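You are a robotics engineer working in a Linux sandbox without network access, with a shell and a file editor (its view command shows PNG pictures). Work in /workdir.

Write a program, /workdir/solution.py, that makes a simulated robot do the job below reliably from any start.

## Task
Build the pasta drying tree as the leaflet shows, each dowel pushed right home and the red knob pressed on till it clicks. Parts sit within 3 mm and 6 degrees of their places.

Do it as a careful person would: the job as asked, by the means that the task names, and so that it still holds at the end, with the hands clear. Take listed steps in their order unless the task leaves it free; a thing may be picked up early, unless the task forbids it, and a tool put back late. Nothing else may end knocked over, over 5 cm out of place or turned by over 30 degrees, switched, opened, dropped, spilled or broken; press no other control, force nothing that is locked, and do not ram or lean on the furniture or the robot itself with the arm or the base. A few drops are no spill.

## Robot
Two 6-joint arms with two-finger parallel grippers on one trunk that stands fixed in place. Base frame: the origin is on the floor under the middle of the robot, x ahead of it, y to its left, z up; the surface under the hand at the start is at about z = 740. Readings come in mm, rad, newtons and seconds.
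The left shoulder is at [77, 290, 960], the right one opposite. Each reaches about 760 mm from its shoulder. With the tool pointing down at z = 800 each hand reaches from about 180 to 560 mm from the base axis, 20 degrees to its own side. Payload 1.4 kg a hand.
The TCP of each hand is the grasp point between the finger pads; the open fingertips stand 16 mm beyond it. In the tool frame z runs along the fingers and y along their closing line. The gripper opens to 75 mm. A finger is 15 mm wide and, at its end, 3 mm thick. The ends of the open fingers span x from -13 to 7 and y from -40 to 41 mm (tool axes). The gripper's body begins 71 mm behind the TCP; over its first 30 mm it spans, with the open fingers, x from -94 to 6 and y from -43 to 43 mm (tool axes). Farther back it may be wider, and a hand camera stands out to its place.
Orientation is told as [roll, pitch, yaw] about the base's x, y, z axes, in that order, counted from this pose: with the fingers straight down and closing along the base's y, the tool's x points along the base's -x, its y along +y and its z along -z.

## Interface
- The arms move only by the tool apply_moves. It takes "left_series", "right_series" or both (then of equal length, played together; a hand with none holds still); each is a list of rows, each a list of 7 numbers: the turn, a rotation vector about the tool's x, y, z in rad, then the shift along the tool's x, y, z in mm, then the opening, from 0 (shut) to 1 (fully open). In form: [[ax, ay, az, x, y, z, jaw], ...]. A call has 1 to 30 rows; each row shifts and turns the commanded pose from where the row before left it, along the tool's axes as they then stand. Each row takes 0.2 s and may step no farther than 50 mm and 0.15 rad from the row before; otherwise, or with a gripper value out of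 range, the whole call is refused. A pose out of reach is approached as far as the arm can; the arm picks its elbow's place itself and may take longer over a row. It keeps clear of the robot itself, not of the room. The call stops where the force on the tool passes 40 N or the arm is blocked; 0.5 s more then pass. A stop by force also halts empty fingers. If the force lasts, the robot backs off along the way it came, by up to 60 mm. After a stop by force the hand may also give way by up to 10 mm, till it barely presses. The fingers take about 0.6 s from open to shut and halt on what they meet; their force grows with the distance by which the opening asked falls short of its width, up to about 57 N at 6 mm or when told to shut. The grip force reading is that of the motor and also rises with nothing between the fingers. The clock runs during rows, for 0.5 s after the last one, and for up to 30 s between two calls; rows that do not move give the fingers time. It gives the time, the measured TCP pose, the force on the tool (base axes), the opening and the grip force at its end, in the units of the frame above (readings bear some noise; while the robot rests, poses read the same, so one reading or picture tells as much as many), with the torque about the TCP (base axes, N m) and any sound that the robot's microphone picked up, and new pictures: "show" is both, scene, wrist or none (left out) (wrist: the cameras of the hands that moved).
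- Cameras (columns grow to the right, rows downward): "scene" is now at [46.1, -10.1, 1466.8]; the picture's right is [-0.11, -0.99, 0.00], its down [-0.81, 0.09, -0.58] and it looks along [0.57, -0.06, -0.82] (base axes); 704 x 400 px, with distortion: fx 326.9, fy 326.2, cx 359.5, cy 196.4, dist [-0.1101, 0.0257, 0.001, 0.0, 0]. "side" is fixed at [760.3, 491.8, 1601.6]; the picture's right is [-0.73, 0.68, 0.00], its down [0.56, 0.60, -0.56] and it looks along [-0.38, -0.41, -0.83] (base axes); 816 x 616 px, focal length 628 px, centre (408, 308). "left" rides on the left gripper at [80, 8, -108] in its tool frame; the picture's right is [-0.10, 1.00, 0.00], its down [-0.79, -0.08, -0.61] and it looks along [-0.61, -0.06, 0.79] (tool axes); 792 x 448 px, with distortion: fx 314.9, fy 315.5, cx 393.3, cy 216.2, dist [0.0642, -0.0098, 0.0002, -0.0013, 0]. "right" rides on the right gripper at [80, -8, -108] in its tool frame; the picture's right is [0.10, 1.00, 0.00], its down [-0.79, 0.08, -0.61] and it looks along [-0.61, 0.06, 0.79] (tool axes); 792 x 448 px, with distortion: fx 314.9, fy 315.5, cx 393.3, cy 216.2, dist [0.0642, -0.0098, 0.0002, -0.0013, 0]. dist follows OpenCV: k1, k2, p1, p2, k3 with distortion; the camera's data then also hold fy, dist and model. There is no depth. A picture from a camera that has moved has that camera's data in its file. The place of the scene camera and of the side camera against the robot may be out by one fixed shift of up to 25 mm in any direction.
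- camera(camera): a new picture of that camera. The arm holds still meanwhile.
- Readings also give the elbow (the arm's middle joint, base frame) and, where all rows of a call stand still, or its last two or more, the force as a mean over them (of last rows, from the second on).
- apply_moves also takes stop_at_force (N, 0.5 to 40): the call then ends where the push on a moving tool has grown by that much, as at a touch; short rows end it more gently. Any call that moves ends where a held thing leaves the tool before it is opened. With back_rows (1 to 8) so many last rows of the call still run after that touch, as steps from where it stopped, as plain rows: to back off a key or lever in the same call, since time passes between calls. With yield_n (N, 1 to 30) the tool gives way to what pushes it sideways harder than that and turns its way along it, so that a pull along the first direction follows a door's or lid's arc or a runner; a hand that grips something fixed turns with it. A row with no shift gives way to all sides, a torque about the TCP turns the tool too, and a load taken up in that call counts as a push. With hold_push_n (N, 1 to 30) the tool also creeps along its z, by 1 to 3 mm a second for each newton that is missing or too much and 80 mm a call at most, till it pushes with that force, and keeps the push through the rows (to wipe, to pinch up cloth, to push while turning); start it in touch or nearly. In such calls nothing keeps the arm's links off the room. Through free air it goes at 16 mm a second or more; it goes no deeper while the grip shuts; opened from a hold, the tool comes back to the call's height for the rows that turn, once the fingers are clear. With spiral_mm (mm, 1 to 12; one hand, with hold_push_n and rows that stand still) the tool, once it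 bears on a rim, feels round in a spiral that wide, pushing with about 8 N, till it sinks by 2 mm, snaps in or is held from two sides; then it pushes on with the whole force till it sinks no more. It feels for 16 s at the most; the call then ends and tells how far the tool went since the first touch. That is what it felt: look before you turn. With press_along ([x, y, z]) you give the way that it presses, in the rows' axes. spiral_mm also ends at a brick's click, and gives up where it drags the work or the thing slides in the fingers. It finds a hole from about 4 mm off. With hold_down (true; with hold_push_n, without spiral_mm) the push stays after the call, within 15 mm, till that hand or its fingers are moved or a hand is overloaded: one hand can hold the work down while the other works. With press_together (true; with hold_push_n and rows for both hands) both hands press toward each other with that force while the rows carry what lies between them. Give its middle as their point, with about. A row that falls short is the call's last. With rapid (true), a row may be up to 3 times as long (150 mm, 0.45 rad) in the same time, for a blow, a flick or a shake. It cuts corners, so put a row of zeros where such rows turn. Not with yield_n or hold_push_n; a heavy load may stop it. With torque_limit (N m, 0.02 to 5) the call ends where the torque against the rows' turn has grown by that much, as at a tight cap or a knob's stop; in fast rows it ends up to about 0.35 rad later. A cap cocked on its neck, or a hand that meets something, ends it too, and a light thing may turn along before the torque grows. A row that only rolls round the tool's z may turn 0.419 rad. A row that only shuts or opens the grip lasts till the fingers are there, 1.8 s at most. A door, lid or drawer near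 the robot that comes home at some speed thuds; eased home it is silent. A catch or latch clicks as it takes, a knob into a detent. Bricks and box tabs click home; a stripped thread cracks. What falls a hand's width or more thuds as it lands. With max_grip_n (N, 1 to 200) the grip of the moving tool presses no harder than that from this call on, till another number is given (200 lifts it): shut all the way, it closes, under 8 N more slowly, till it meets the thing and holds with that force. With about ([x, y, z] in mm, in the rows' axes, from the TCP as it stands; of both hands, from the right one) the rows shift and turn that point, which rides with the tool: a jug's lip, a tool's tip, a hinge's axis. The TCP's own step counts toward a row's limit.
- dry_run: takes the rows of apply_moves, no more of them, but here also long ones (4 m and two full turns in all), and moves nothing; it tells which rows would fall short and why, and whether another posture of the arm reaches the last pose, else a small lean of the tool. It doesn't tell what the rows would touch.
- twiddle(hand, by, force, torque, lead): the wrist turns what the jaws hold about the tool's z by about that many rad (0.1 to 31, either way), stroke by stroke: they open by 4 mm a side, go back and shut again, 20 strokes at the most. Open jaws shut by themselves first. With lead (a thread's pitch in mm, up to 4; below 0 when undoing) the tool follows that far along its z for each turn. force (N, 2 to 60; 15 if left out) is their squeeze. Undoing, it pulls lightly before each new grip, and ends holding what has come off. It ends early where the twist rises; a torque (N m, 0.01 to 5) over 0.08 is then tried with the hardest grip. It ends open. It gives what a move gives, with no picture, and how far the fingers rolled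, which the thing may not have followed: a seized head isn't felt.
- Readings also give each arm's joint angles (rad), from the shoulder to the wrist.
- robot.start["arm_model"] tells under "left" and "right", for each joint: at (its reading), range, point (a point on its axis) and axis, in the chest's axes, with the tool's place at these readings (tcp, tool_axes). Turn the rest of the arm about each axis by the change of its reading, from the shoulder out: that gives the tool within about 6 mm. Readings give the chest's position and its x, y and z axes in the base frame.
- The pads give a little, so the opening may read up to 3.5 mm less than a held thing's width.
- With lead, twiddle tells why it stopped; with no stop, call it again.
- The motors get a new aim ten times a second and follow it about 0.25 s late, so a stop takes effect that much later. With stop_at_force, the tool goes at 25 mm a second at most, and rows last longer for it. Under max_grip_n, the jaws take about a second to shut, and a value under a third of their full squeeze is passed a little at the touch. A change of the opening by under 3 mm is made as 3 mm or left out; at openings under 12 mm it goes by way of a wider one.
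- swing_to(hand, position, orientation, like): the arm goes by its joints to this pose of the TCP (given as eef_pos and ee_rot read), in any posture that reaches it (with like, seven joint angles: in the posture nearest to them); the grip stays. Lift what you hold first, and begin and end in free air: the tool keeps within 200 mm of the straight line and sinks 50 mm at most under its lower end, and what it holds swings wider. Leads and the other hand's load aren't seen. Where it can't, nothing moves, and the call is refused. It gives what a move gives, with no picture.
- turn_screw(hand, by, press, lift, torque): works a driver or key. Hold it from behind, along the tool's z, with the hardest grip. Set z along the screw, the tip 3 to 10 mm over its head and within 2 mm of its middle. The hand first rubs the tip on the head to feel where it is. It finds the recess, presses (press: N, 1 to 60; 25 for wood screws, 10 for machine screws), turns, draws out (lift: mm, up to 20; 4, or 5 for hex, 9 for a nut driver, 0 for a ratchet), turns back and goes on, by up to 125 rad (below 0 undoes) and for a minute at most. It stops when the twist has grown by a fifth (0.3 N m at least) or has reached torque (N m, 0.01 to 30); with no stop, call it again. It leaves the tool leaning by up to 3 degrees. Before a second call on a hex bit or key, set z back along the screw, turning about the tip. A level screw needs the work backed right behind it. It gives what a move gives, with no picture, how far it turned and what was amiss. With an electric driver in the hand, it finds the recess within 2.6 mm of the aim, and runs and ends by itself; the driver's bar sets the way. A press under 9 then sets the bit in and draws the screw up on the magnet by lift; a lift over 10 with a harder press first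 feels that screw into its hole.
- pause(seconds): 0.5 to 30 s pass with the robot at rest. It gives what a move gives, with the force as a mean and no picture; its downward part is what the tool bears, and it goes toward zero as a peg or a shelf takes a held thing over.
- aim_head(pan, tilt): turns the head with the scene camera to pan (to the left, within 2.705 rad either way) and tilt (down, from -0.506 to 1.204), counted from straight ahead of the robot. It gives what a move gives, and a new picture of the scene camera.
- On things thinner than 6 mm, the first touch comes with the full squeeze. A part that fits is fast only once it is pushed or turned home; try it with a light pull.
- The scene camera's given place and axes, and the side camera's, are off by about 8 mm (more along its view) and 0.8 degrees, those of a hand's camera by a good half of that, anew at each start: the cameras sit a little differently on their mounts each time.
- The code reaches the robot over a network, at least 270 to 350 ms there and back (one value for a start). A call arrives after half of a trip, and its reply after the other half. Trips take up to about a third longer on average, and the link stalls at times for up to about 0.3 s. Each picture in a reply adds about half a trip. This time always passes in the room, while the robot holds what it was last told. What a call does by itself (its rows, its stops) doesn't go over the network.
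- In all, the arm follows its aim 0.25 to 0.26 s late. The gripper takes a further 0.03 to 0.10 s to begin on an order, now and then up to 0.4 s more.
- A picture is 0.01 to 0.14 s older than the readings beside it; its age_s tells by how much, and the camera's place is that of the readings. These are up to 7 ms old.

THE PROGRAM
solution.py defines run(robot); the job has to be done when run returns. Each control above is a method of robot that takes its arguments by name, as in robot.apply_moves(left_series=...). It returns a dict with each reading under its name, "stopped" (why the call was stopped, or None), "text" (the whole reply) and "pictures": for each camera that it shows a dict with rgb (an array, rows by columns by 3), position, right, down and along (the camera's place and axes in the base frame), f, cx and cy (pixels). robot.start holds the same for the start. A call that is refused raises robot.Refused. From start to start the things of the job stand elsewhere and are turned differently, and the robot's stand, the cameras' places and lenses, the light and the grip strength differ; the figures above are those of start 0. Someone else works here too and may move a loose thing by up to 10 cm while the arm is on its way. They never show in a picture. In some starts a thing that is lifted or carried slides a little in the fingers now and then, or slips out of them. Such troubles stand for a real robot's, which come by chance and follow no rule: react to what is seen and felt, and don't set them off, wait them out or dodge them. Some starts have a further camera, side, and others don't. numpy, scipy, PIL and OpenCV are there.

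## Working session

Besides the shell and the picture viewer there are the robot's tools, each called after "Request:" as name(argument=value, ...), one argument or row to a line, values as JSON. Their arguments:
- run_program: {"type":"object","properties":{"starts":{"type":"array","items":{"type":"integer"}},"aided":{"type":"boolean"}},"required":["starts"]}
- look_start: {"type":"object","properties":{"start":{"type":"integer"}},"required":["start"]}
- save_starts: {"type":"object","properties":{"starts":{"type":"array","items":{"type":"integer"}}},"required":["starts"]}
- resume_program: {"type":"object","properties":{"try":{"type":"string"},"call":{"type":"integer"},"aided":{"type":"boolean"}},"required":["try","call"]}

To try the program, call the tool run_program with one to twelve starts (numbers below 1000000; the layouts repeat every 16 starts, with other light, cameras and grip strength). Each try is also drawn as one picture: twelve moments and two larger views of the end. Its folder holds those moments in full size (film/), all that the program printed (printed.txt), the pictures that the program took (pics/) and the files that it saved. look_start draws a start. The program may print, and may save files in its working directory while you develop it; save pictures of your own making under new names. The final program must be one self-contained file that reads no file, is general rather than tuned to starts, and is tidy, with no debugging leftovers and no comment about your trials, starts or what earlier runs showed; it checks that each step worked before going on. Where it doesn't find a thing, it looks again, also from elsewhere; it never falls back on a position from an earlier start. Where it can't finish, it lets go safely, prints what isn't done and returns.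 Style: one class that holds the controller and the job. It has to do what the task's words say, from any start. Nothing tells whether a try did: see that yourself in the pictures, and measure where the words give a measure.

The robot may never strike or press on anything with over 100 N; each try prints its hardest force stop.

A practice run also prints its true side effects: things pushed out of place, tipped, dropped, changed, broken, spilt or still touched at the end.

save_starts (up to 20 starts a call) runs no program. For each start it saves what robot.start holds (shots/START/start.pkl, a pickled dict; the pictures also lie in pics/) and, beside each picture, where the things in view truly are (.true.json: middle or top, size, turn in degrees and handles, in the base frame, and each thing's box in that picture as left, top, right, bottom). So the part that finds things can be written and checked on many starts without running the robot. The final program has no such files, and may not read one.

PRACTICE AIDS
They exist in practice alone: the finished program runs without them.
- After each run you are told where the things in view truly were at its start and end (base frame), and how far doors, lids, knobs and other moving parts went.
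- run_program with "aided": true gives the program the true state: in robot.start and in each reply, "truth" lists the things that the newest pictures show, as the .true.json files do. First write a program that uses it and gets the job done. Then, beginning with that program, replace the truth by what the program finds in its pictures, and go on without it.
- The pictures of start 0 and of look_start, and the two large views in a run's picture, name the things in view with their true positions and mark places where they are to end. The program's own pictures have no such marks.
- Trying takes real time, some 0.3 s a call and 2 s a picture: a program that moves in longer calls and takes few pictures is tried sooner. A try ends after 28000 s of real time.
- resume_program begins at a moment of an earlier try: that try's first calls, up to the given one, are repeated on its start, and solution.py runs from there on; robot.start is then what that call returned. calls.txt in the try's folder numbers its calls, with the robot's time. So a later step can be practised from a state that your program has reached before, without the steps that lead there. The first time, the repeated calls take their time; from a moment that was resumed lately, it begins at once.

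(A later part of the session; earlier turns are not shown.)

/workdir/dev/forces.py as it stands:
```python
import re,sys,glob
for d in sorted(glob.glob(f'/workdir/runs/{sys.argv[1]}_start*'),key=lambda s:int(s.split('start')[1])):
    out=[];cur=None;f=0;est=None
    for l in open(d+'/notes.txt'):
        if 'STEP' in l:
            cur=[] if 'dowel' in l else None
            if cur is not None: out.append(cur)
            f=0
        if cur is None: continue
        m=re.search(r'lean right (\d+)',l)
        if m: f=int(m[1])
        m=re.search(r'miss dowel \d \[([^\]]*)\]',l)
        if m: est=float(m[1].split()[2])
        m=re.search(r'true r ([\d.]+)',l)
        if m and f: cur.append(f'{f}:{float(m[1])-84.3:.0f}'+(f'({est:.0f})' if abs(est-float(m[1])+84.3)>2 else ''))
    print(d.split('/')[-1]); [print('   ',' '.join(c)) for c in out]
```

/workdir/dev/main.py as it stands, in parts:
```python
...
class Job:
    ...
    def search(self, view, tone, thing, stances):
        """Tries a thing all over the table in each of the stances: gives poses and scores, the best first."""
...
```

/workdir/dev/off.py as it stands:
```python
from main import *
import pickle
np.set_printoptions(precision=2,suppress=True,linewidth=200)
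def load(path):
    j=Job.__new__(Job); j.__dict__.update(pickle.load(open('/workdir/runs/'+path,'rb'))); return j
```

```bash
cd /workdir/runs; grep -h 'GRIP dowel' 036_start*/notes.txt 033_start*/notes.txt | awk '{print $7}' | sort | uniq -c | sort -rn; for d in 036_start*; do echo $d $(grep 'GRIP dowel' $d/notes.txt | awk '{print $7"/"$9}'); done; cd ../dev; python3 forces.py 036 | cut -c1-220
```

```text
     49 p50@139
     39 p50@129
     21 p40@138
     14 p45@139
     12 p40@128
      5 p45@129
      5 p30@128
      4 p40@118
      4 p35@138
      4 p30@138
      3 p35@128
      3 p25@127
      2 p45@119
      2 p20@127
      1 p50@179
      1 p50@149
      1 p25@137
      1 p25@117
      1 p15@126
      1 p10@126
036_start12 p40@138/4.6 p50@129/4.3 p50@129/4.3 p50@129/4.3 p50@129/4.3 p50@129/4.4 p50@129/4.5 p50@129/4.5
036_start15
036_start16 p40@128/4.8 p40@138/4.7 p45@129/4.6 p45@129/4.6 p50@129/4.7 p50@129/4.6 p50@129/4.6 p50@129/4.6 p50@139/3.1
036_start17
036_start18 p25@137/8.2 p25@127/5.6 p30@128/5.6 p30@138/5.5 p35@138/5.6 p35@138/5.5 p40@138/5.6 p40@128/5.4
036_start21 p20@127/6.0 p25@127/5.8 p30@128/5.7 p30@128/5.7 p35@128/5.6 p40@118/5.7 p40@128/5.6 p40@128/5.9
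036_start22 p50@129/4.1 p50@129/4.1 p50@129/4.2 p50@129/4.4 p50@139/4.5 p50@139/4.6 p50@139/4.6 p50@129/7.4
036_start25 p50@129/4.3 p50@129/4.5 p50@129/4.5 p50@129/4.5 p50@129/4.5 p40@128/5.1 p50@129/7.5 p50@139/3.3 p50@129/7.8
036_start26 p40@138/4.4 p40@138/4.3 p50@129/4.4 p50@129/4.4 p50@129/4.4 p50@129/4.4 p50@129/4.5 p50@129/4.4
036_start3 p50@129/4.5 p50@129/4.4 p30@128/5.2 p50@129/7.8 p40@118/8.3 p15@126/11.8 p10@126/14.0 p50@179/7.5 p20@127/6.4
036_start30 p40@138/4.4 p50@129/4.1 p50@129/4.1 p50@139/4.3 p50@139/4.5 p50@139/4.8 p50@139/3.1 p50@139/5.1 p50@139/9.0
036_start4
036_start3
    8:2 8:-0 19:0
    8:3 8:0 19:-1
    8:22 11:12 11:2 11:1 14:0 20:-1
    8:24 11:22 14:23 17:21 20:14 20:11 23:8 26:3 29:-0 33:-0
    8:23 11:23 14:19 17:7 17:4 20:2 23:0 29:0
    8:23 11:23 14:21 17:13 17:4 17:4 20:-0 26:-1
    8:22 11:9
036_start4
036_start12
    8:1 8:-0 19:-0
    8:1 8:0 19:-1
    8:2 8:-0 19:0
    8:-0 8:0 11:-1 14:0 17:0 20:0 23:0 26:0 29:-1(2) 32:-1(2) 33:-1(1)
    8:-0 8:-1 19:-1
    8:19 11:10 11:0 11:-1 19:-1
    8:20 11:14(16) 11:10 14:-0 14:-0 17:-0 20:-0 23:-0 26:-0 29:-0 32:-0 33:-0
    8:21(24) 11:21 14:18 17:8 17:-0 20:-0
036_start15
036_start16
    8:1 8:-0 19:0
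    8:1 19:-0
    8:2 8:-0 19:-0
    8:-1 19:-1
    8:2 8:-0 19:-0
    8:4 8:-0 19:-0
    8:22 11:22 14:21 17:14(16) 17:9 17:5 20:-1 23:-1
    8:22 11:21(24) 14:21(23) 17:20(22) 20:15 20:10(12) 23:4 23:3(5) 26:3 29:2(-2) 32:1 8:2 11:1 14:1 17:1 20:-0 26:-1
036_start17
    
036_start18
    8:23 11:22 14:22 17:17 17:9 17:4 17:4 20:0 26:-1(-5)
    8:22 11:23 14:20 17:14 17:7 17:1 20:0 26:0(-3)
    8:23 11:22 14:20 17:11 17:2 17:1 20:0 26:0
    8:20 8:17 11:11 11:6 11:4 14:-0 20:-0
    8:23 11:22 14:21 17:15 17:7 17:2 17:2 20:-0 26:-0
    8:23 11:22 14:19 17:10 17:-1 20:-0(-3)
    8:21 11:17 11:11 11:7 14:3 17:0 20:-1 26:-0
    8:19 11:8 11:-0 19:-0
036_start21
    8:23 11:22 14:20 17:12 17:2 17:1 20:-0 26:-0
    8:24 11:23 14:20 17:14 17:5 17:0 23:-1
    8:23 11:22 14:11 14:6 17:5 20:-1 23:-0
    8:22 11:17 14:5 14:-1 19:-1
    8:22 11:15 11:10 11:6 14:1 17:-1 23:0
    8:23 11:21 14:19 17:11 17:1 17:-0 23:-1
    8:22 11:19(21) 14:8 14:0 14:-1 17:-1 20:-1 26:-0
    8:22(24) 11:20(23) 14:18 17:7(10) 17:-1(2) 17:-1(2) 20:-1 23:-1(2) 26:-1(2) 29:-1 32:-1(1) 33:-1
036_start22
    8:5 8:-0 19:0
    8:3 8:0 19:-1
    8:-0 19:-1
    8:4 8:-0 19:-0
    8:0 19:0
    8:3 8:-1 19:-0
    8:2 8:0 19:-1(1)
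    8:1 19:-1
036_start25
    8:2 8:0 19:0
    8:4 8:-1 19:-0
    8:3 8:-1 19:-0
    8:0 8:0 19:1
    8:3 8:-1 19:-0
    8:21 11:12 11:6 11:3 14:-0 20:0
    8:23 11:22 14:22(24) 17:21(24) 20:13 20:11 23:12 26:12 29:10 32:8 8:10(13) 11:9(13) 14:9(13) 17:8(13) 20:7(10) 23:2(6) 26:1(4) 29:-0(3) 32:-0(2) 33:-1(1)
    8:3 8:-0 19:-1
036_start26
    8:3 8:0 19:-0
    8:3 8:0 19:-0
    8:1 8:0 19:0
    8:4 8:-0 19:0
    8:-0 19:-0
    8:2 8:-1(1) 19:-0
    8:22 11:22 14:20(22) 17:19 20:10 20:1 20:0 23:1 29:1
    8:22 11:19 14:13 14:7 14:5 17:-0 23:-0
036_start30
    8:22 11:22 14:19 17:7 17:0 20:0
    8:3 8:0 19:-1
    8:2 8:-0 19:0
    8:4 8:-1 19:0
    8:1 19:-0
    8:1 8:-0 19:-0(2) 19:-1
    8:3 8:0 19:0
    8:24 11:23 14:22 17:22 20:11 20:2 20:2 23:-0 29:1
```

```bash
cd /workdir/runs; awk -F'[][ ]' '$2>=649 && $2<=700' 036_start3/notes.txt | cut -c1-230; echo; awk -F'[][ ]' '$2>=860 && $2<=910' 036_start25/notes.txt | cut -c1-230
```

```text
[649 1135s] see l cross=99 d1=100 d2=99 d3=100 d4=100 d5=100 d6=100 d7=100 d8=96 drilled=96 foot=100 knob=100 plain=96  0.6s
[649 1135s] GRIP dowel 8 left p10@126 cost 14.0
[652 1144s] see l d4=95 d8=99  0.5s
[654 1147s] see l d4=95 d8=98  0.2s
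[655 1149s] miss left hand [-0.7 -0.4 -1. ] [-0.  -0.1  0.2]
[656 1150s] gap 8.0
[658 1153s] see l d4=100  0.1s
[658 1153s] refit dowel 8 0.98 merit 97 0.1s
[662 1166s] see lr cross=100 d4=92 d5=100 d6=100 d7=100 drilled=94 foot=100 plain=85  0.9s
[662 1166s] refit dowel 8 1.00 merit 93 0.4s
[662 1166s] miss dowel 8 [-1.4 -6.7 60.1] [-0.3  0.1 -0.1]
[665 1170s] see lr cross=100 d4=98 d5=100 d6=100 d7=100 drilled=95 foot=100 plain=85  0.7s
[665 1170s] refit dowel 8 1.00 merit 95 0.1s
[665 1170s] miss dowel 8 [-4.3 -2.  -0.2] [-0.2  0.1  0.1]
[668 1174s] see lr cross=100 d4=95 d5=100 d6=100 d7=100 drilled=95 foot=97 plain=90  1.0s
[668 1174s] refit dowel 8 0.97 merit 91 0.1s
[668 1174s] miss dowel 8 [ 0.7  0.2 -0. ] [ 0.2  0.1 -0.2]
[668 1174s] miss dowel 8 [ 2.   0.2 36. ] [ 0.2  0.1 -0.2]
[671 1177s] see lr cross=100 d4=100 d5=100 d6=100 d7=100 drilled=96 foot=97 plain=87  0.8s
[671 1177s] refit dowel 8 0.97 merit 91 0.2s
[671 1177s] miss dowel 8 [-0.4  0.6 23.5] [ 0.5  0.6 -0.3]
[671 1177s] true r 106.9 tilt 86 post [421.0, -36.0, 954.0] 0
[672 1182s] lean right 8 felt -8 err 0.10 left 8 felt -10 err 0.14
[674 1182s] see lr cross=100 d4=98 d5=100 d6=100 d7=100 drilled=98 foot=100 plain=98  0.9s
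[674 1182s] refit dowel 8 1.00 merit 88 0.2s
[674 1182s] miss dowel 8 [-1.8  7.1 21.6] [ 1.9  0.9 -0.9]
[674 1182s] true r 106.0 tilt 86 post [421.0, -38.0, 954.0] 0
[675 1186s] lean right 11 felt -9 err 0.16 left 11 felt -9 err 0.17
[677 1186s] see lr cross=100 d4=100 d5=100 d6=100 d7=100 drilled=100 foot=96 plain=90  1.0s
[677 1186s] refit dowel 8 0.97 merit 88 0.2s
[677 1186s] miss dowel 8 [-0.3 -1.3  8.8] [-1.4 -0.8 -0.3]
[677 1186s] true r 93.7 tilt 86 post [421.0, -38.0, 954.0] 0
[678 1190s] TEXT ['stopped in row 4 (left hand): the held thing left the tool; the commanded pose is now the measured one']
[678 1190s] FAIL dowel 7 RuntimeError('stopped in row 4 (left hand): the held thing left the tool; the commanded pose is now the measured one') send:1113 < lean:1176 < lean:1931 < push:1579 < press:1582 < mount:1621 < add_dowel:16
[678 1190s] CHECKPOINT failed
[679 1191s] miss dowel 8 [ 21.7 -29.8 -51.7] [-13.3  -8.4   2.9]
[684 1199s] see r d5=100 d6=100 drilled=100  0.2s
[688 1216s] see s cross=26 d1=12 d2=17 d3=6 d4=19 d5=75 d6=28 d7=69 drilled=58 foot=22 knob=94 plain=69 MISSED foot cross d1 d2 d3 d4 d6 0.7s
[688 1216s] see s foot=100  0.1s
[688 1216s] see s d4=94  0.1s
[688 1216s] see s d8=99  0.1s
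[690 1226s] see l cross=100 d1=100 d3=100 d4=26 d8=100 drilled=83 foot=100 knob=98 plain=90 MISSED d4 0.8s
[693 1233s] see l cross=28 d4=28 d5=100 d6=11 d8=15 foot=0 MISSED foot cross d4 d6 d8 0.3s
[698 1274s] see r cross=33 d1=81 d4=63 d5=36 d6=100 d7=31 d8=85 drilled=15 plain=17 MISSED cross drilled plain d5 d7 0.8s
[698 1274s] GRIP dowel 4 left p50@179 cost 7.5

[861 1554s] see lr d2=99 d3=28 d6=100 d7=99 d8=85 drilled=92 foot=100 knob=96 plain=87 MISSED d3 1.1s
[861 1554s] refit dowel 4 0.95 merit 91 0.1s
[861 1554s] miss dowel 4 [0.1 0.5 0. ] [0.3 0.  0.2]
[861 1554s] miss dowel 4 [ 1.2  0.5 36. ] [0.3 0.  0.2]
[864 1559s] see lr d2=100 d3=23 d6=98 d7=98 d8=93 drilled=93 foot=100 knob=100 plain=87 MISSED d3 1.4s
[864 1559s] refit dowel 4 1.00 merit 92 0.2s
[864 1559s] miss dowel 4 [-0.8  0.5 25.6] [0.5 0.3 0.4]
[864 1559s] true r 109.6 tilt 3 post [406.0, -65.0, 954.0] 0
[865 1564s] lean right 8 felt -8 err 0.12 left 8 felt -11 err 0.13
[867 1564s] see lr cross=100 d2=100 d3=67 d6=100 d7=98 d8=84 drilled=93 foot=100 knob=97 plain=89  0.8s
[867 1564s] refit dowel 4 0.95 merit 46 76 91 91 91 91 91 26 3.9s
[867 1564s] SLID dowel 4 [ 6.2 -2.4  1.1] [-1.1 -2.8 -0.4] 0.24
[867 1564s] miss dowel 4 [ 0.1  0.8 24.5] [ 0.9 -1.3  0.2]
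[867 1564s] true r 107.7 tilt 4 post [407.0, -66.0, 954.0] 0
[868 1570s] lean right 11 felt -11 err 0.16 left 11 felt -12 err 0.17
[870 1570s] see lr cross=100 d2=100 d3=55 d6=100 d7=98 d8=91 drilled=98 foot=100 knob=97 plain=91  0.9s
[870 1570s] refit dowel 4 1.00 merit 92 0.2s
[870 1570s] miss dowel 4 [-0.1 -0.5 24.3] [ 1.  -1.9  0.4]
[870 1570s] true r 106.7 tilt 5 post [407.0, -66.0, 954.0] 0
[871 1573s] lean right 14 felt -15 err 0.20 left 14 felt -15 err 0.21
[873 1573s] see lr cross=100 d2=100 d3=88 d6=100 d7=99 d8=84 drilled=98 foot=100 knob=97 plain=91  0.9s
[873 1573s] refit dowel 4 1.00 merit 93 0.2s
[873 1573s] miss dowel 4 [-0.1 -0.9 24.2] [ 0.7 -2.4  0.6]
[873 1573s] true r 105.8 tilt 5 post [407.0, -66.0, 954.0] 0
[874 1577s] lean right 17 felt -18 err 0.25 left 17 felt -17 err 0.25
[876 1577s] see lr d2=100 d3=95 d6=100 d7=100 d8=86 drilled=97 foot=100 knob=97 plain=92  0.9s
[876 1577s] refit dowel 4 1.00 merit 92 0.2s
[876 1577s] miss dowel 4 [ 0.3  0.1 23.6] [ 0.5 -2.4  0.5]
[876 1577s] true r 105.5 tilt 5 post [407.0, -66.0, 954.0] 0
[877 1580s] lean right 20 felt -19 err 0.29 left 20 felt -19 err 0.24
[879 1580s] see lr d2=100 d3=99 d6=100 d7=100 d8=84 drilled=97 foot=100 knob=97 plain=96  0.9s
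[879 1580s] refit dowel 4 0.95 merit 60 56 58 94 94 94 92 91 2.1s
[879 1580s] SLID dowel 4 [-18.1  -1.4   2.1] [-0.4  8.4  0.2] 0.95
[879 1580s] miss dowel 4 [-0.5 -1.6 14.3] [-3.1  2.2 -0.8]
[879 1580s] true r 97.1 tilt 8 post [407.0, -66.0, 954.0] 0
[880 1586s] lean right 20 felt -20 err 0.29 left 20 felt -22 err 0.27
[882 1586s] see lr d2=100 d3=100 d6=98 d7=97 d8=91 drilled=96 foot=100 knob=96 plain=97  0.7s
[882 1586s] refit dowel 4 0.99 merit 62 94 95 88 95 80 80 19 2.3s
[882 1586s] SLID dowel 4 [4.5 1.4 1.6] [ 0.3 -2.   0.7] 0.06
[882 1586s] miss dowel 4 [-0.6  0.4 13.3] [-1.2  2.1  0.5]
[882 1586s] true r 95.6 tilt 8 post [407.0, -66.0, 954.0] 0
[883 1592s] lean right 23 felt -21 err 0.33 left 23 felt -22 err 0.29
[885 1592s] see lr d2=100 d3=89 d6=98 d7=99 d8=89 drilled=97 foot=100 knob=97 plain=92  0.7s
[885 1592s] refit dowel 4 0.95 merit 93 0.1s
[885 1592s] miss dowel 4 [-0.6 -0.9 11. ] [-0.9  2.   0.3]
[885 1592s] true r 95.8 tilt 8 post [407.0, -66.0, 954.0] 0
[886 1595s] lean right 26 felt -24 err 0.37 left 26 felt -23 err 0.29
[888 1595s] see lr d2=100 d3=100 d6=100 d7=100 d8=96 drilled=97 foot=100 knob=96 plain=95  0.7s
[888 1595s] refit dowel 4 0.99 merit 75 18 59 93 95 95 43 29 2.3s
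[888 1595s] SLID dowel 4 [-1.9  3.6 11.5] [ 1.6  0.7 -0.8] 0.31
[888 1595s] miss dowel 4 [-0.6  0.3 12.2] [-0.9  2.  -0.4]
[888 1595s] true r 95.8 tilt 8 post [406.0, -65.0, 954.0] 0
[889 1601s] lean right 29 felt -23 err 0.39 left 29 felt -21 err 0.30
[891 1601s] see lr d2=100 d3=100 d6=100 d7=99 d8=100 drilled=95 knob=100  0.8s
[891 1601s] refit dowel 4 0.99 merit 48 23 35 65 96 73 43 37 2.3s
[891 1601s] SLID dowel 4 [-3.   3.4 12.3] [ 2.2  1.2 -0.5] 0.58
[891 1601s] miss dowel 4 [-0.8 -0.7 10.2] [-2.7  1.8 -0.6]
[891 1601s] true r 94.1 tilt 8 post [400.0, -56.0, 955.0] 1
[892 1606s] lean right 32 felt -22 err 0.37 left 32 felt -20 err 0.28
[894 1606s] see lr d2=100 d3=99 d6=100 d7=99 d8=89 drilled=89 knob=100  0.9s
[894 1606s] refit dowel 4 0.92 merit 67 87 35 88 89 64 66 36 5.0s
[894 1606s] SLID dowel 4 [-3.   2.7  3.9] [ 1.5  1.5 -1.8] 0.60
[894 1606s] miss dowel 4 [-0.8  0.   9.2] [-2.6  1.8 -1.6]
[894 1606s] true r 92.7 tilt 8 post [394.0, -49.0, 956.0] 2
[895 1613s] TEXT ['stopped in row 5 (left hand): the held thing left the tool; the commanded pose is now the measured one']
[895 1613s] FAIL dowel 7 RuntimeError('stopped in row 5 (left hand): the held thing left the tool; the commanded pose is now the measured one') send:1113 < lean:1176 < lean:1931 < push:1579 < press:1588 < mount:1621 < add_dowel:16
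[895 1613s] CHECKPOINT failed
[896 1615s] miss dowel 4 [1.6 0.  8.2] [0. 0. 0.]
[901 1622s] see r d4=100 d6=100 d8=100 drilled=100  0.3s
[905 1638s] see s cross=40 d1=100 d2=34 d3=11 d4=18 d5=27 d6=6 d7=2 d8=15 drilled=18 foot=65 knob=89 plain=75 MISSED cross drilled d2 d3 d4 d5 d6 d7 d8 0.7s
[908 1647s] see l cross=88 d2=25 d6=1 d7=2 d8=5 drilled=33 foot=100 knob=81 plain=97 MISSED drilled d2 d6 d7 d8 0.9s
[908 1647s] GRIP drilled right p68 [  3.  -3. 145.] cost 0.4
```

```bash
cd /workdir/dev; cat > /tmp/tr.py <<'E'
import sys,glob,pickle
sys.path.insert(0,'/workdir/dev')
from off import *
run,a,b=sys.argv[1],int(sys.argv[2]),int(sys.argv[3])
for f in sorted(glob.glob(f'/workdir/runs/{run}/see_*_1.pkl')):
    n=int(f.split('see_')[1][:4])
    if a<=n<=b:
        d=pickle.load(open(f,'rb')); st=d['state']
        T=d['truth'] or []
        print(n,[(t['name'][:7],t['centre'],t['yaw'],t['tilt']) for t in T if t['name'] in sys.argv[4:]])
E
python3 /tmp/tr.py 036_start3 670 760 'drilled post'; python3 /tmp/tr.py 036_start25 888 935 'drilled post'; sed -n 670,705p ../runs/036_start3/calls.txt | cut -c1-200
```

```text
671 [('drilled', [421.0, -36.0, 954.0], -73.0, 0)]
674 [('drilled', [421.0, -38.0, 954.0], -73.0, 0)]
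677 [('drilled', [421.0, -38.0, 954.0], -73.0, 0)]
684 [('drilled', [407.0, -18.0, 953.0], -70.0, 0)]
688 [('drilled', [425.0, 18.0, 953.0], -85.0, 0)]
690 [('drilled', [425.0, 19.0, 953.0], -86.0, 0)]
693 [('drilled', [440.0, 56.0, 953.0], -104.0, 0)]
698 [('drilled', [440.0, 56.0, 953.0], -104.0, 0)]
704 [('drilled', [440.0, 56.0, 953.0], -103.0, 0)]
706 [('drilled', [440.0, 56.0, 953.0], -103.0, 0)]
717 [('drilled', [437.0, 51.0, 953.0], -101.0, 0)]
718 [('drilled', [437.0, 51.0, 953.0], -101.0, 0)]
719 [('drilled', [437.0, 51.0, 953.0], -101.0, 0)]
722 [('drilled', [437.0, 51.0, 953.0], -101.0, 0)]
725 [('drilled', [451.0, 49.0, 953.0], -110.0, 0)]
727 [('drilled', [452.0, 53.0, 954.0], -109.0, 2)]
729 [('drilled', [457.0, 60.0, 955.0], -108.0, 6)]
735 [('drilled', [451.0, 49.0, 953.0], -106.0, 0)]
737 [('drilled', [451.0, 49.0, 953.0], -106.0, 0)]
740 [('drilled', [461.0, 48.0, 953.0], -115.0, 0)]
742 [('drilled', [461.0, 48.0, 953.0], -115.0, 0)]
744 [('drilled', [461.0, 48.0, 953.0], -115.0, 0)]
747 [('drilled', [467.0, 49.0, 953.0], -115.0, 0)]
749 [('drilled', [467.0, 49.0, 953.0], -115.0, 0)]
751 [('drilled', [470.0, 47.0, 954.0], -119.0, 1)]
888 [('drilled', [406.0, -65.0, 954.0], -76.0, 0)]
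891 [('drilled', [400.0, -56.0, 955.0], -73.0, 1)]
894 [('drilled', [394.0, -49.0, 956.0], -71.0, 2)]
901 [('drilled', [283.0, 20.0, 954.0], -50.0, 1)]
905 [('drilled', [260.0, 20.0, 953.0], -51.0, 5)]
908 [('drilled', [260.0, 20.0, 953.0], -51.0, 5)]
913 [('drilled', [260.0, 20.0, 953.0], -51.0, 5)]
915 [('drilled', [260.0, 20.0, 953.0], -51.0, 5)]
919 [('drilled', [260.0, 20.0, 953.0], -51.0, 5)]
924 [('drilled', [286.0, 14.0, 953.0], -73.0, 0)]
926 [('drilled', [286.0, 14.0, 953.0], -73.0, 0)]
928 [('drilled', [286.0, 14.0, 953.0], -73.0, 0)]
932 [('drilled', [286.0, 14.0, 953.0], -73.0, 0)]
935 [('drilled', [286.0, 14.0, 953.0], -73.0, 0)]
670 1177.6 s camera
671 1178.1 s camera
672 1181.7 s apply_moves
673 1182.0 s camera
674 1182.5 s camera
675 1185.6 s apply_moves
676 1185.9 s camera
677 1186.4 s camera
678 1189.9 s apply_moves
679 1191.4 s apply_moves
680 1193.1 s apply_moves
681 1195.4 s apply_moves
682 1196.8 s apply_moves
683 1198.9 s apply_moves
684 1199.3 s camera
685 1206.5 s apply_moves
686 1207.8 s apply_moves
687 1214.3 s apply_moves
688 1215.7 s aim_head
689 1225.7 s apply_moves
690 1226.0 s camera
691 1230.6 s apply_moves
692 1232.8 s apply_moves
693 1233.2 s camera
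694 1239.0 s apply_moves
695 1267.5 s apply_moves
696 1271.2 s apply_moves
697 1273.9 s apply_moves
698 1274.3 s camera
699 1283.8 s apply_moves
700 1290.7 s apply_moves
701 1291.7 s apply_moves
702 1298.6 s apply_moves
703 1299.9 s apply_moves
704 1300.3 s camera
705 1303.1 s apply_moves
```

```bash
cd /workdir/runs; awk -F'[][ ]' '$2>=142 && $2<=347' 036_start25/notes.txt | grep -v -E ' see |refit' | cut -c1-170; echo; awk -F'[][ ]' '$2>=55 && $2<=132' 036_start3/notes.txt | grep -v -E ' see |refit' | cut -c1-170
```

```text
[142 332s] GRIP cross right p50 [ 0. 50. 21.] cost 2.8
[150 355s] miss right hand [ 0.3 -0.  -0.2] [-0.2  0.1  0. ]
[151 356s] gap 49.7
[160 372s] miss cross [-4.  -3.9 84.6] [-0.6 -0.1 -0.6]
[163 376s] miss cross [-5.3 -4.5  6.3] [-0.6  0.5 -0.5]
[166 379s] miss cross [-1.4 -1.3  2. ] [-0.3  0.3  0.1]
[169 382s] miss cross [ 0.4 -1.   1.1] [-0.2  0.  -0.1]
[169 382s] miss cross [ 0.4 -1.  48.1] [-0.2  0.  -0.1]
[172 386s] miss cross [-1.2 -5.8 41.9] [-1.6  0.6  0. ]
[172 386s] true [ 4.  4. 28.] z[777.0, 816.0] yaw-179.0 tilt2
[175 389s] miss cross [ -1.9 -10.3  42.5] [-2.8  0.9  0.3]
[175 389s] true [ 8.  7. 29.] z[774.0, 819.0] yaw-179.0 tilt3
[179 395s] miss cross [-0.8  0.6  0.3] [-0.   0.2 -0.4]
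[179 395s] miss cross [-0.8  0.6 47.3] [-0.   0.2 -0.4]
[182 398s] miss cross [-1.6 -2.  41. ] [-1.2  0.4  0.4]
[182 398s] true [ 2.  0. 27.] z[777.0, 814.0] yaw-180.0 tilt1
[185 402s] miss cross [-3.7 -7.  42.5] [-3.2  1.1  0.8]
[185 402s] true [ 6.  3. 29.] z[773.0, 820.0] yaw-179.0 tilt3
[189 408s] miss cross [ 0.4  0.1 -0.6] [ 0.1 -0.1 -0.1]
[189 408s] miss cross [ 1.1  0.1 46.4] [ 0.1 -0.1 -0.1]
[192 411s] miss cross [-0.5 -2.8 41.7] [-1.2  0.4  0.3]
[192 411s] true [ 1.  2. 28.] z[778.0, 815.0] yaw-180.0 tilt1
[195 414s] miss cross [-2.2 -9.1 42.4] [-2.8  0.9  0.4]
[195 414s] true [ 6.  6. 29.] z[774.0, 819.0] yaw-180.0 tilt3
[199 420s] miss cross [-0.7  0.3 -0.1] [-0.2  0.1  0. ]
[199 420s] miss cross [-1.4  0.3 46.9] [-0.2  0.1  0. ]
[202 423s] miss cross [-1.7 -2.  41. ] [-1.2  0.5  0.3]
[202 423s] true [ 2.  1. 27.] z[777.0, 814.0] yaw-180.0 tilt1
[205 426s] miss cross [-3.2 -6.6 42.2] [-2.9  0.9  0.6]
[205 426s] true [ 6.  2. 29.] z[774.0, 819.0] yaw-179.0 tilt3
[209 432s] miss cross [ 0.5  0.7 -1.1] [ 0.4 -0.1 -0.2]
[209 432s] miss cross [ 0.5  1.4 45.9] [ 0.4 -0.1 -0.2]
[212 435s] miss cross [-0.1 -0.7 39.8] [-0.1  0.1 -0.1]
[212 435s] true [ 0.  0. 26.] z[779.0, 810.0] yaw-180.0 tilt0
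[215 438s] miss cross [-1.5 -2.8 41.6] [-1.9  0.6  0.6]
[215 438s] true [ 2.  1. 28.] z[776.0, 816.0] yaw-179.0 tilt2
[219 444s] miss cross [ 0.3 -2.   0.3] [ 0.2 -0.1 -0.8]
[222 448s] SLID cross [ 0.2  1.7 -5. ] [4.5 0.  0.1] 1.00
[222 448s] miss cross [ 0.6  2.4 -5.7] [ 4.7 -0.   0.4]
[225 454s] miss cross [-0.5 -0.2  0.3] [ 0.1 -0.1 -0.2]
[225 454s] miss cross [-0.5 -0.9 47.3] [ 0.1 -0.1 -0.2]
[228 457s] miss cross [-1.4 -3.9 41.9] [-1.2  0.4  0.3]
[228 457s] true [ 3.  2. 28.] z[778.0, 814.0] yaw-179.0 tilt1
[231 460s] miss cross [-2.8 -8.9 42.5] [-2.6  0.8  0.2]
[231 460s] true [ 7.  5. 29.] z[775.0, 819.0] yaw-179.0 tilt3
[232 464s] FAIL the cross bar RuntimeError('the cross bar does not go in') enter:1568 < mount:1620 < add_part:1743
[232 464s] CHECKPOINT failed
[233 465s] miss cross [ 0.7  1.8 46.9] [ 0.2 -0.1 -0.2]
[256 526s] GRIP cross right p50 [ 0. 50. 21.] cost 2.7
[266 551s] miss right hand [ 4.9 -1.3  2. ] [ 0.2 -0.1  0.1]
[267 553s] gap 49.9
[277 570s] miss cross [-2.3 -1.5 82.5] [-0.7  0.1 -0.5]
[280 574s] miss cross [-2.9 -2.3  5.5] [-0.5  0.8 -0.5]
[283 577s] miss cross [-0.3 -2.   1.6] [-0.3  0.2 -0.2]
[286 580s] miss cross [-1.  -0.9  2.1] [-0.4 -0.   0. ]
[286 580s] miss cross [-1.  -0.9 49.1] [-0.4 -0.   0. ]
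[289 584s] miss cross [-1.4 -3.9 41.9] [-1.8  0.4  0.3]
[289 584s] true [ 3.  2. 28.] z[777.0, 816.0] yaw-180.0 tilt2
[292 587s] miss cross [-2.8 -9.6 42.7] [-3.4  1.   0.4]
[292 587s] true [ 7.  5. 29.] z[773.0, 821.0] yaw-180.0 tilt4
[296 593s] miss cross [ 0.7  0.9 -1.6] [ 0.3 -0.3  0. ]
[296 593s] miss cross [ 0.7  0.9 45.4] [ 0.3 -0.3  0. ]
[299 596s] miss cross [ 0.1 -1.8 40.9] [-0.5  0.1 -0.1]
[299 596s] true [ 1.  1. 27.] z[779.0, 812.0] yaw-180.0 tilt1
[302 599s] miss cross [-1.4 -5.5 42.2] [-2.1  0.6  0.4]
[302 599s] true [ 4.  3. 28.] z[776.0, 817.0] yaw-180.0 tilt2
[306 605s] miss cross [ 1.4 -0.  -0.2] [ 0.1  0.1 -0.3]
[309 609s] miss cross [-1.6 -0.8  0.7] [-0.4  0.1  0.1]
[312 612s] miss cross [0.2 0.6 0.2] [-0.   0.3 -0. ]
[312 612s] miss cross [ 0.9  0.6 47.2] [-0.   0.3 -0. ]
[315 616s] miss cross [ 0.6 -1.6 40.8] [-0.8  0.5  0.4]
[315 616s] true [ 0.  2. 27.] z[778.0, 812.0] yaw-180.0 tilt1
[318 619s] miss cross [-0.9 -5.9 42.5] [-2.7  1.   1.1]
[318 619s] true [ 4.  3. 29.] z[774.0, 819.0] yaw-179.0 tilt3
[322 625s] miss cross [ 0.2  0.3 -0.2] [ 0.   0.1 -0. ]
[322 625s] miss cross [-0.5  0.3 46.8] [ 0.   0.1 -0. ]
[325 628s] miss cross [-1.6 -2.5 41.6] [-1.3  0.5  0.4]
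[325 628s] true [ 2.  0. 28.] z[777.0, 814.0] yaw-179.0 tilt1
[328 631s] miss cross [-2.8 -6.4 42.4] [-2.7  0.7  0.4]
[328 631s] true [ 5.  3. 29.] z[775.0, 818.0] yaw-180.0 tilt3
[332 638s] miss cross [ 0.5  0.2 -1.4] [ 0.1 -0.1 -0.2]
[332 638s] miss cross [ 0.5  0.9 45.6] [ 0.1 -0.1 -0.2]
[335 641s] miss cross [ 0.5  0.2 35.9] [-0.   0.  -0.2]
[335 641s] true [-1.  0. 22.] z[775.0, 805.0] yaw-180.0 tilt0
[336 645s] lean right 3 felt 0 err 0.02
[338 645s] miss cross [ 1.   0.5 15.4] [ 1.7 -0.3 -0.1]
[338 645s] true [0. 0. 2.] z[751.0, 789.0] yaw-180.0 tilt2
[339 649s] lean right 3 felt -5 err 0.02
[341 649s] miss cross [ 0.3 -0.5  1. ] [ 0.3 -0.2 -0.1]
[341 649s] true [  1.   0. -13.] z[740.0, 771.0] yaw-180.0 tilt0
[342 653s] lean right 8 felt -14 err 0.10
[347 659s] miss cross [-0.3  0.1  0.1] [ 0.   0.1 -0.2]
[347 659s] true [  1.   0. -13.] z[740.0, 770.0] yaw-180.0 tilt0
[347 659s] DONE the cross bar True 593s real 90s cpu 236MB
[347 659s] STEP the plain post
[347 659s] CHECKPOINT the plain post

[55 102s] GRIP cross right p10 [  0. -45.  23.] cost 2.2
[63 113s] miss right hand [ 2.9 -0.3  0.7] [ 0.2  0.5 -0.1]
[64 115s] gap 49.8
[72 132s] miss cross [ 3.9 -1.4 74.6] [-0.1  0.6  0.1]
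[75 137s] miss cross [ 4.6 -3.6  0.2] [-0.6 -0.6  0.3]
[78 140s] miss cross [ 1.3 -0.7 -0.8] [0.  0.1 0.2]
[81 144s] miss cross [ 0.8 -1.1  1.1] [ 0. -0. -0.]
[81 144s] miss cross [ 0.8 -1.1 48.1] [ 0. -0. -0.]
[84 148s] miss cross [-1.  -0.3 39. ] [-0.2  0.4 -0. ]
[84 148s] true [ 0. -1. 26.] z[779.0, 809.0] yaw180.0 tilt0
[87 151s] miss cross [-1.1 -0.5 38.9] [-0.2  0.4 -0.1]
[87 151s] true [ 0.  0. 26.] z[779.0, 809.0] yaw180.0 tilt0
[91 158s] miss cross [-0.2 -0.5 -2.9] [ 0.  -0.1 -0. ]
[91 158s] miss cross [-0.2 -0.5 44.1] [ 0.  -0.1 -0. ]
[94 161s] miss cross [-1.  -0.6 38.9] [ 0.  -0.1 -0.1]
[94 161s] true [ 1.  0. 26.] z[778.0, 810.0] yaw180.0 tilt1
[97 164s] miss cross [-1.  -0.6 38.8] [ 0.   0.  -0.1]
[97 164s] true [ 1.  0. 26.] z[778.0, 810.0] yaw180.0 tilt0
[101 171s] miss cross [-0.5  0.4 -2.1] [-0.1  0.   0.2]
[101 171s] miss cross [ 0.2  0.4 44.9] [-0.1  0.   0.2]
[104 175s] miss cross [-0.6  0.1 39.3] [-0.2  0.4  0.2]
[104 175s] true [ 1. -1. 27.] z[779.0, 810.0] yaw180.0 tilt0
[107 178s] miss cross [-1.1 -0.4 38.9] [-0.2  0.4  0.2]
[107 178s] true [ 1.  0. 26.] z[779.0, 809.0] yaw180.0 tilt0
[111 184s] SLID cross [ 0.1 -1.1 -3.8] [-3.7 -0.2  0. ] 1.00
[111 184s] miss cross [-1.3 -2.5 -0.1] [-4.   0.2  0.1]
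[114 191s] miss cross [ 0.4 -0.8 -1.8] [-0.   0.1 -0. ]
[114 191s] miss cross [-0.3 -0.8 45.2] [-0.   0.1 -0. ]
[117 195s] miss cross [-0.8 -0.4 38.9] [ 0.   0.1 -0.2]
[117 195s] true [ 1.  0. 26.] z[779.0, 809.0] yaw180.0 tilt0
[120 198s] miss cross [-0.2 -0.4 29.3] [ 0.   0.1 -0.1]
[120 198s] true [ 0.  0. 16.] z[769.0, 800.0] yaw180.0 tilt0
[121 202s] lean right 3 felt 2 err 0.02
[123 202s] miss cross [ 0.4 -0.8  7.8] [-0.7 -0.6  0.1]
[123 202s] true [ 0.  0. -5.] z[746.0, 780.0] yaw180.0 tilt1
[124 206s] lean right 3 felt -3 err 0.02
[126 206s] miss cross [ 0.1 -0.5  0.1] [-0.1 -0.4 -0. ]
[126 206s] true [  1.   0. -13.] z[740.0, 770.0] yaw180.0 tilt1
[127 209s] lean right 8 felt -8 err 0.04
[132 214s] miss cross [-0.2 -0.2  0.1] [ 0.  -0.1 -0.1]
[132 214s] true [  1.   0. -13.] z[740.0, 770.0] yaw180.0 tilt0
[132 214s] DONE the cross bar True 169s real 36s cpu 233MB
[132 214s] STEP the plain post
[132 214s] CHECKPOINT the plain post
```

```bash
cd /workdir/dev; cat > entries.py <<'E'
import re,sys,glob
for run in sys.argv[1:]:
  for d in sorted(glob.glob(f'/workdir/runs/{run}_start*'),key=lambda s:int(s.split('start')[1])):
    out=[];cur=None;last=None;on=False;grip=''
    for l in open(d+'/notes.txt'):
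        m=re.search(r'GRIP (\w+)( \d)? \w+ (\S+)',l)
        if m and m[3] not in('p68','p60'): grip=m[1][:3]+' '+m[3]; cur=[]; on=True
        m=re.search(r'miss (\w+)( \d)? \[([^\]]*)\]',l)
        if m: last=[float(v) for v in m[3].split()]
        if '] true' in l and on and last: cur.append(f'{last[2]:.0f}')
        if on and ('] lean' in l or 'FAIL' in l):
            on=False
            if len(cur)>1: out.append(grip+':'+','.join(cur))
    print(d.split('/')[-1],' | '.join(out))
E
python3 entries.py 033 036; grep -h -A3 -E 'lean (right|left) [0-9]+ felt [-0-9]+ err [0-9.]+$' ../runs/03[36]_start*/notes.txt | grep lean | awk '{print $5}' | sort -n | uniq -c
```

```text
033_start1 cro p0:40,32,20,8,1 | pla p8:24,14,1 | dri p24:17,2,0
033_start3 cro p10:39,29,17,4,0 | pla p8:21,11,1,1 | dri p24:18,3,1
033_start4 
033_start5 cro p10:36,25,14,2,0 | pla p8:20,8,1 | dri p32:11,0 | kno p40:9,3,3
033_start6 cro p0:36,23,11,1,0 | pla p32:21,9,0 | dri p24:15,3,0 | dow p50@139:30,20 | kno p30:7,2
033_start7 cro p10:33,22,8,0 | pla p8:18,5,1 | dri p24:16,0 | kno p35:7,3
033_start8 cro p10:36,24,12,2,1 | pla p8:25,15,5,1 | dri p24:16,3,0 | kno p35:11,4,3
033_start9 cro p50:41,42,41,42,40,42,32,18,16 | pla p8:25,18,6,1,1 | dri p32:14,-0 | dow p50@139:29,22 | dow p50@139:29,29,24 | kno p35:10,2,2
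033_start10 cro p10:39,30,18,4,0 | pla p16:19,6,2 | dri p32:24,25,14,0 | dow p50@139:29,30,24 | kno p35:13,13,10,5,2
033_start11 cro p0:39,31,21,10,0 | pla p16:20,9,1 | dri p24:18,2,0 | dow p50@129:30,21 | kno p35:6,2
033_start13 cro p20:40,33,24,15,4,1 | pla p8:21,10,1 | dri p24:17,3,-0 | dow p50@129:30,30,30,18 | dow p50@139:30,22 | kno p35:8,2,2
033_start14 cro p50:40,42,41,42,40,41,40,42,33,19 | pla p8:20,6,1 | dri p24:17,2,0 | dow p50@139:27,20 | dow p50@139:31,19 | dow p50@139:29,23 | kno p35:7,2
036_start3 cro p10:39,39,39,39,39,39,39,29 | pla p8:26,19
036_start4 cro p0:39,28 | pla p8:25,15
036_start12 pla p16:24,17 | dow p50@129:31,31,31,31,31,31,30,23 | dow p50@129:31,24
036_start15 
036_start16 cro p0:40,35 | dri p32:20,12 | dow p45@129:32,32,24
036_start17 
036_start18 dow p40@138:32,32,24 | kno p35:12,12,15,14,14,14,13,13,14,15,12,7
036_start21 cro p10:39,38,39,38,39,39,40,40,39,39,38,29 | dow p30@128:32,32,24 | dow p40@128:32,24
036_start22 dow p50@129:31,31,24
036_start25 cro p50:42,42,41,42,42,42,41,42,40,42,42,42 | cro p50:42,43,41,42,41,42,42,42,36 | dow p50@129:31,31,31,31,32,31,32,31,31,31,25 | kno p30:9,2
036_start26 dow p50@129:32,21 | dow p50@129:31,32,32,32,32,32,25 | kno p35:11,8
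036_start30 dri p32:25,25,25,25,27,27,19,13
      8 2
     77 3
      7 5
     18 6
     57 8
     28 9
      6 11
     18 12
      6 14
     14 15
      2 16
      4 17
     16 18
      3 20
      8 21
      2 22
      2 23
      7 24
      1 25
      1 26
      6 27
      1 29
      2 30
      1 32
      5 33
```

```bash
cd /workdir/runs; f(){ awk -F'[][ ]' -v a=$2 -v b=$3 '$2>=a && $2<=b' 036_start$1/notes.txt | grep -E 'miss|lean|true' | awk '/true/{t=$0; sub(/^[^]]*] /,"",t); print prev"  T "t; prev=""; next} {if(prev!="")print prev; prev=$0} END{print prev}' | cut -c1-150; echo; }; grep -n GRIP 036_start18/notes.txt | tail -1;  grep GRIP 036_start12/notes.txt | head -12; grep GRIP 036_start26/notes.txt | tail -12; grep GRIP 036_start30/notes.txt | head -8; f 25 993 1100
```

```text
774:[741 1348s] GRIP knob right p35 [-3.  0. 26.] cost 0.2
[15 40s] GRIP drilled right p16 [  1.  -1. 138.] cost 0.0
[37 81s] GRIP knob right p25 [-2.  0. 26.] cost 0.1
[55 115s] GRIP foot left p14 [ 1. -0. 51.] cost 0.5
[82 168s] GRIP cross right p30 [ 0. 48. 22.] cost 3.1
[137 266s] GRIP plain left p16 [ 1. -0. 68.] cost 0.3
[175 320s] GRIP drilled right p24 [ -0.  -2. 138.] cost 1.1
[216 395s] GRIP drilled right p60 [ -0.  -4. 130.] cost 0.6
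[232 429s] GRIP drilled right p60 [  3.  -3. 146.] cost 0.6
[246 456s] GRIP drilled right p68 [  5.   0. 160.] cost 0.2
[260 479s] GRIP drilled right p68 [ 3.  3. 55.] cost 1.1
[271 497s] GRIP dowel 7 left p40@138 cost 4.6
[310 565s] GRIP drilled right p68 [-0.  5. 70.] cost 0.5
[356 698s] GRIP dowel 2 left p50@129 cost 4.4
[398 774s] GRIP drilled right p68 [ -5.  -0. 100.] cost 0.4
[411 801s] GRIP dowel 5 left p50@129 cost 4.4
[455 880s] GRIP drilled right p60 [ -3.  -3. 116.] cost 0.4
[469 910s] GRIP dowel 6 left p50@129 cost 4.4
[514 994s] GRIP drilled right p68 [ -0.  -5. 130.] cost 0.4
[527 1022s] GRIP dowel 8 left p50@129 cost 4.4
[606 1158s] GRIP drilled right p68 [  3.  -3. 145.] cost 0.4
[618 1184s] GRIP dowel 7 left p50@129 cost 4.5
[682 1298s] GRIP drilled right p68 [  5.   0. 160.] cost 0.4
[694 1326s] GRIP dowel 4 left p50@129 cost 4.4
[749 1423s] GRIP knob right p35 [-3.  0. 26.] cost 0.2
[13 28s] GRIP foot right p6 [-1.  0. 51.] cost 0.2
[37 67s] GRIP cross left p50 [ 0. 64. 21.] cost 3.2
[87 167s] GRIP plain right p8 [ 1. -0. 68.] cost 0.4
[124 226s] GRIP drilled right p32 [ -3.   0. 137.] cost 1.2
[213 369s] GRIP drilled right p24 [ -2.   0. 138.] cost 0.9
[243 435s] GRIP drilled right p24 [ -2.   0. 138.] cost 0.9
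[265 473s] GRIP drilled right p68 [-3.  3. 85.] cost 0.7
[282 510s] GRIP drilled right p68 [-0.  5. 70.] cost 0.5
[1001 1816s] miss left hand [-0.7 -0.3  0.3] [-0.1 -0.1  0.1]
[1010 1834s] miss dowel 1 [ 2.1  1.8 65.9] [0.2 0.2 0.1]
[1013 1838s] miss dowel 1 [-1.5 -1.6  2. ] [0.1 0.2 0.1]
[1016 1843s] miss dowel 1 [-0.6  0.8  1. ] [ 0.2 -0.  -0. ]
[1019 1847s] miss dowel 1 [-0.  -0.2 -0.8] [ 0.1 -0.1  0.2]
[1019 1847s] miss dowel 1 [ 1.3 -0.2 35.2] [ 0.1 -0.1  0.2]
[1022 1851s] miss dowel 1 [ 1.8  0.5 30.7] [ 0.9 -1.4  0.7]  T true r 114.5 tilt 28 post [293.0, 19.0, 954.0] 0
[1025 1858s] miss dowel 1 [ 1.7  0.2 30.9] [ 1.7 -3.6  1.5]  T true r 114.7 tilt 26 post [293.0, 18.0, 954.0] 0
[1029 1868s] miss dowel 1 [-2.7 -0.6 -0.6] [-0.2  1.1 -0. ]
[1032 1875s] miss dowel 1 [-0.9 -0.9  0.2] [-0.   0.2 -0. ]
[1035 1880s] miss dowel 1 [ 0.7  0.6 -0.3] [ 0.2  0.  -0.3]
[1035 1880s] miss dowel 1 [ 2.   0.6 35.7] [ 0.2  0.  -0.3]
[1038 1884s] miss dowel 1 [ 2.8  1.1 31.4] [ 1.1 -1.2  0.5]  T true r 115.2 tilt 26 post [293.0, 18.0, 954.0] 0
[1041 1890s] miss dowel 1 [ 2.7  0.9 31.4] [ 1.8 -2.7  1.3]  T true r 115.4 tilt 26 post [293.0, 18.0, 954.0] 0
[1045 1901s] miss dowel 1 [-1.2 -0.3 -1.9] [-0.1  0.9  0.5]
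[1048 1908s] miss dowel 1 [ 0.8  2.4 -0.8] [ 0.   0.2 -0. ]
[1051 1912s] miss dowel 1 [0.5 0.7 2. ] [0.2 0.1 0.3]
[1051 1912s] miss dowel 1 [ 2.5  0.7 38. ] [0.2 0.1 0.3]
[1054 1917s] miss dowel 1 [ 2.2  0.2 31.5] [ 0.9 -1.7  1. ]  T true r 115.2 tilt 27 post [293.0, 18.0, 954.0] 0
[1057 1923s] miss dowel 1 [ 2.2  0.2 31.3] [ 1.3 -3.1  1.3]  T true r 114.2 tilt 26 post [293.0, 18.0, 954.0] 0
[1061 1934s] miss dowel 1 [-3.  -0.2  0.1] [0.  1.6 1.7]
[1064 1941s] miss dowel 1 [-1.1 -0.8  0.1] [-0.1  0.2 -0.2]
[1067 1945s] miss dowel 1 [ 0.   0.4 -0.3] [ 0.2 -0.  -0. ]
[1067 1945s] miss dowel 1 [ 0.8  0.4 35.7] [ 0.2 -0.  -0. ]
[1070 1949s] miss dowel 1 [ 1.7  0.8 31.5] [ 0.9 -1.1  0. ]  T true r 115.0 tilt 28 post [293.0, 18.0, 954.0] 0
[1073 1956s] miss dowel 1 [ 1.7  0.9 31. ] [ 1.1 -2.6  0.1]  T true r 114.0 tilt 28 post [293.0, 18.0, 954.0] 0
[1077 1966s] miss dowel 1 [-0.2 -1.2 -0.5] [-0.   0.4  0.1]
[1080 1973s] miss dowel 1 [-0.3  1.   0.4] [ 0.2  0.2 -0.4]
[1083 1977s] miss dowel 1 [-0.8  0.3 -0.3] [ 0.2  0.  -0. ]
[1083 1977s] miss dowel 1 [ 0.7  1.  35.7] [ 0.2  0.  -0. ]
[1086 1981s] miss dowel 1 [ 1.7  1.1 31.2] [ 0.3 -1.1 -0.7]  T true r 114.8 tilt 28 post [293.0, 18.0, 954.0] 0
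[1089 1988s] miss dowel 1 [ 1.8  1.3 31.2] [ 0.5 -2.3 -1. ]  T true r 114.8 tilt 28 post [293.0, 18.0, 954.0] 0
[1093 1997s] miss dowel 1 [ 0.2 -0.1 -0.3] [ 0.2 -0.2  0. ]
[1093 1997s] miss dowel 1 [ 1.8 -0.7 35.7] [ 0.2 -0.2  0. ]
[1096 2002s] miss dowel 1 [ 0.2  0.2 24.7] [0.4 0.5 0. ]  T true r 107.7 tilt 26 post [293.0, 18.0, 954.0] 0
[1097 2007s] lean right 8 felt -5 err 0.09 left 8 felt -5 err 0.12
[1099 2007s] miss dowel 1 [-0.8  0.2  3.8] [-0.5  1.5 -0.2]  T true r 86.9 tilt 26 post [293.0, 18.0, 954.0] 0
[1100 2014s] lean right 8 felt -8 err 0.09 left 8 felt -10 err 0.15
```

```bash
cd /workdir/dev; cat > entries2.py <<'E'
import re,sys,glob
for run in sys.argv[1:]:
  for d in sorted(glob.glob(f'/workdir/runs/{run}_start*'),key=lambda s:int(s.split('start')[1])):
    out=[];hist=[];on=False
    for l in open(d+'/notes.txt'):
        m=re.search(r'GRIP (\w+)( \d)? \w+ (\S+)',l)
        if m and m[3] not in('p68','p60'): grip=m[1][:3]+' '+m[3]; on=True; cur=[]; hist=[]; prev=None
        m=re.search(r'\[(\d+) .*miss (\w+)( \d)? \[([^\]]*)\]',l)
        if m: hist.append((int(m[1]),[float(v) for v in m[4].split()]))
        if '] true' in l and on and len(hist)>1 and hist[-2][1][2]>hist[-1][1][2]+1.5 and (len(hist)>2 and hist[-2][0]==hist[-3][0] or hist[-2][0]!=prev):
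            a,b=hist[-2][1],hist[-1][1]; cur.append(f'({a[0]:.1f},{a[1]:.1f})>({b[0]:.1f},{b[1]:.1f},{b[2]:.0f})')
        if '] true' in l and hist: prev=hist[-1][0]
        if on and ('] lean' in l or 'FAIL' in l):
            on=False
            if len(cur)>1 and grip[:3]!='cro': out.append(grip+':'+' '.join(cur))
    for o in out: print(d.split('/')[-1],o)
E
python3 entries2.py 033 036
```

```text
033_start9 dow p50@139:(1.4,0.7)>(2.0,1.2,29) (1.0,0.7)>(-0.2,-0.6,24)
033_start10 dri p32:(0.2,-0.2)>(0.7,0.1,24) (0.9,0.3)>(1.2,-1.4,14)
033_start10 dow p50@139:(1.0,-0.1)>(2.3,0.8,29) (0.2,0.3)>(0.1,-0.2,24)
033_start10 kno p35:(-0.2,0.4)>(0.6,-0.6,13) (0.2,0.3)>(0.5,-0.3,10)
033_start13 dow p50@129:(1.3,0.2)>(1.9,-0.0,30) (1.2,0.6)>(1.3,0.2,30)
036_start12 dow p50@129:(1.0,-0.5)>(1.8,-0.4,31) (1.6,-0.1)>(2.1,0.3,31) (1.7,0.6)>(2.0,0.3,31) (1.5,-0.4)>(-0.0,-0.9,30)
036_start16 dow p45@129:(1.1,0.3)>(2.1,0.2,32) (1.7,0.9)>(0.1,-0.5,24)
036_start18 dow p40@138:(2.0,-0.4)>(1.7,-1.0,32) (0.7,-0.4)>(-0.1,0.1,24)
036_start18 kno p35:(-0.6,0.3)>(-0.7,0.8,12) (-0.4,0.2)>(3.7,-0.5,15) (0.7,0.3)>(3.1,1.8,14) (-0.3,-0.4)>(4.7,1.1,13) (0.5,0.5)>(7.8,0.9,14) (0.1,-0.3)>(-0.7,0.1,12)
036_start21 dow p30@128:(1.8,-0.4)>(2.4,-0.9,32) (0.9,0.0)>(0.3,-0.3,24)
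036_start22 dow p50@129:(1.5,0.8)>(2.3,-0.1,31) (1.3,0.4)>(0.5,-0.1,24)
036_start25 dow p50@129:(1.3,-0.2)>(1.8,0.5,31) (2.0,0.6)>(2.8,1.1,31) (2.5,0.7)>(2.2,0.2,32) (0.8,0.4)>(1.7,0.8,32) (0.7,1.0)>(1.7,1.1,31) (1.8,-0.7)>(0.2,0.2,25)
036_start26 dow p50@129:(1.2,-0.3)>(2.3,-0.2,31) (2.6,-0.3)>(2.0,-0.1,32) (2.6,0.5)>(2.5,0.4,32) (1.6,0.2)>(-0.3,0.4,25)
```

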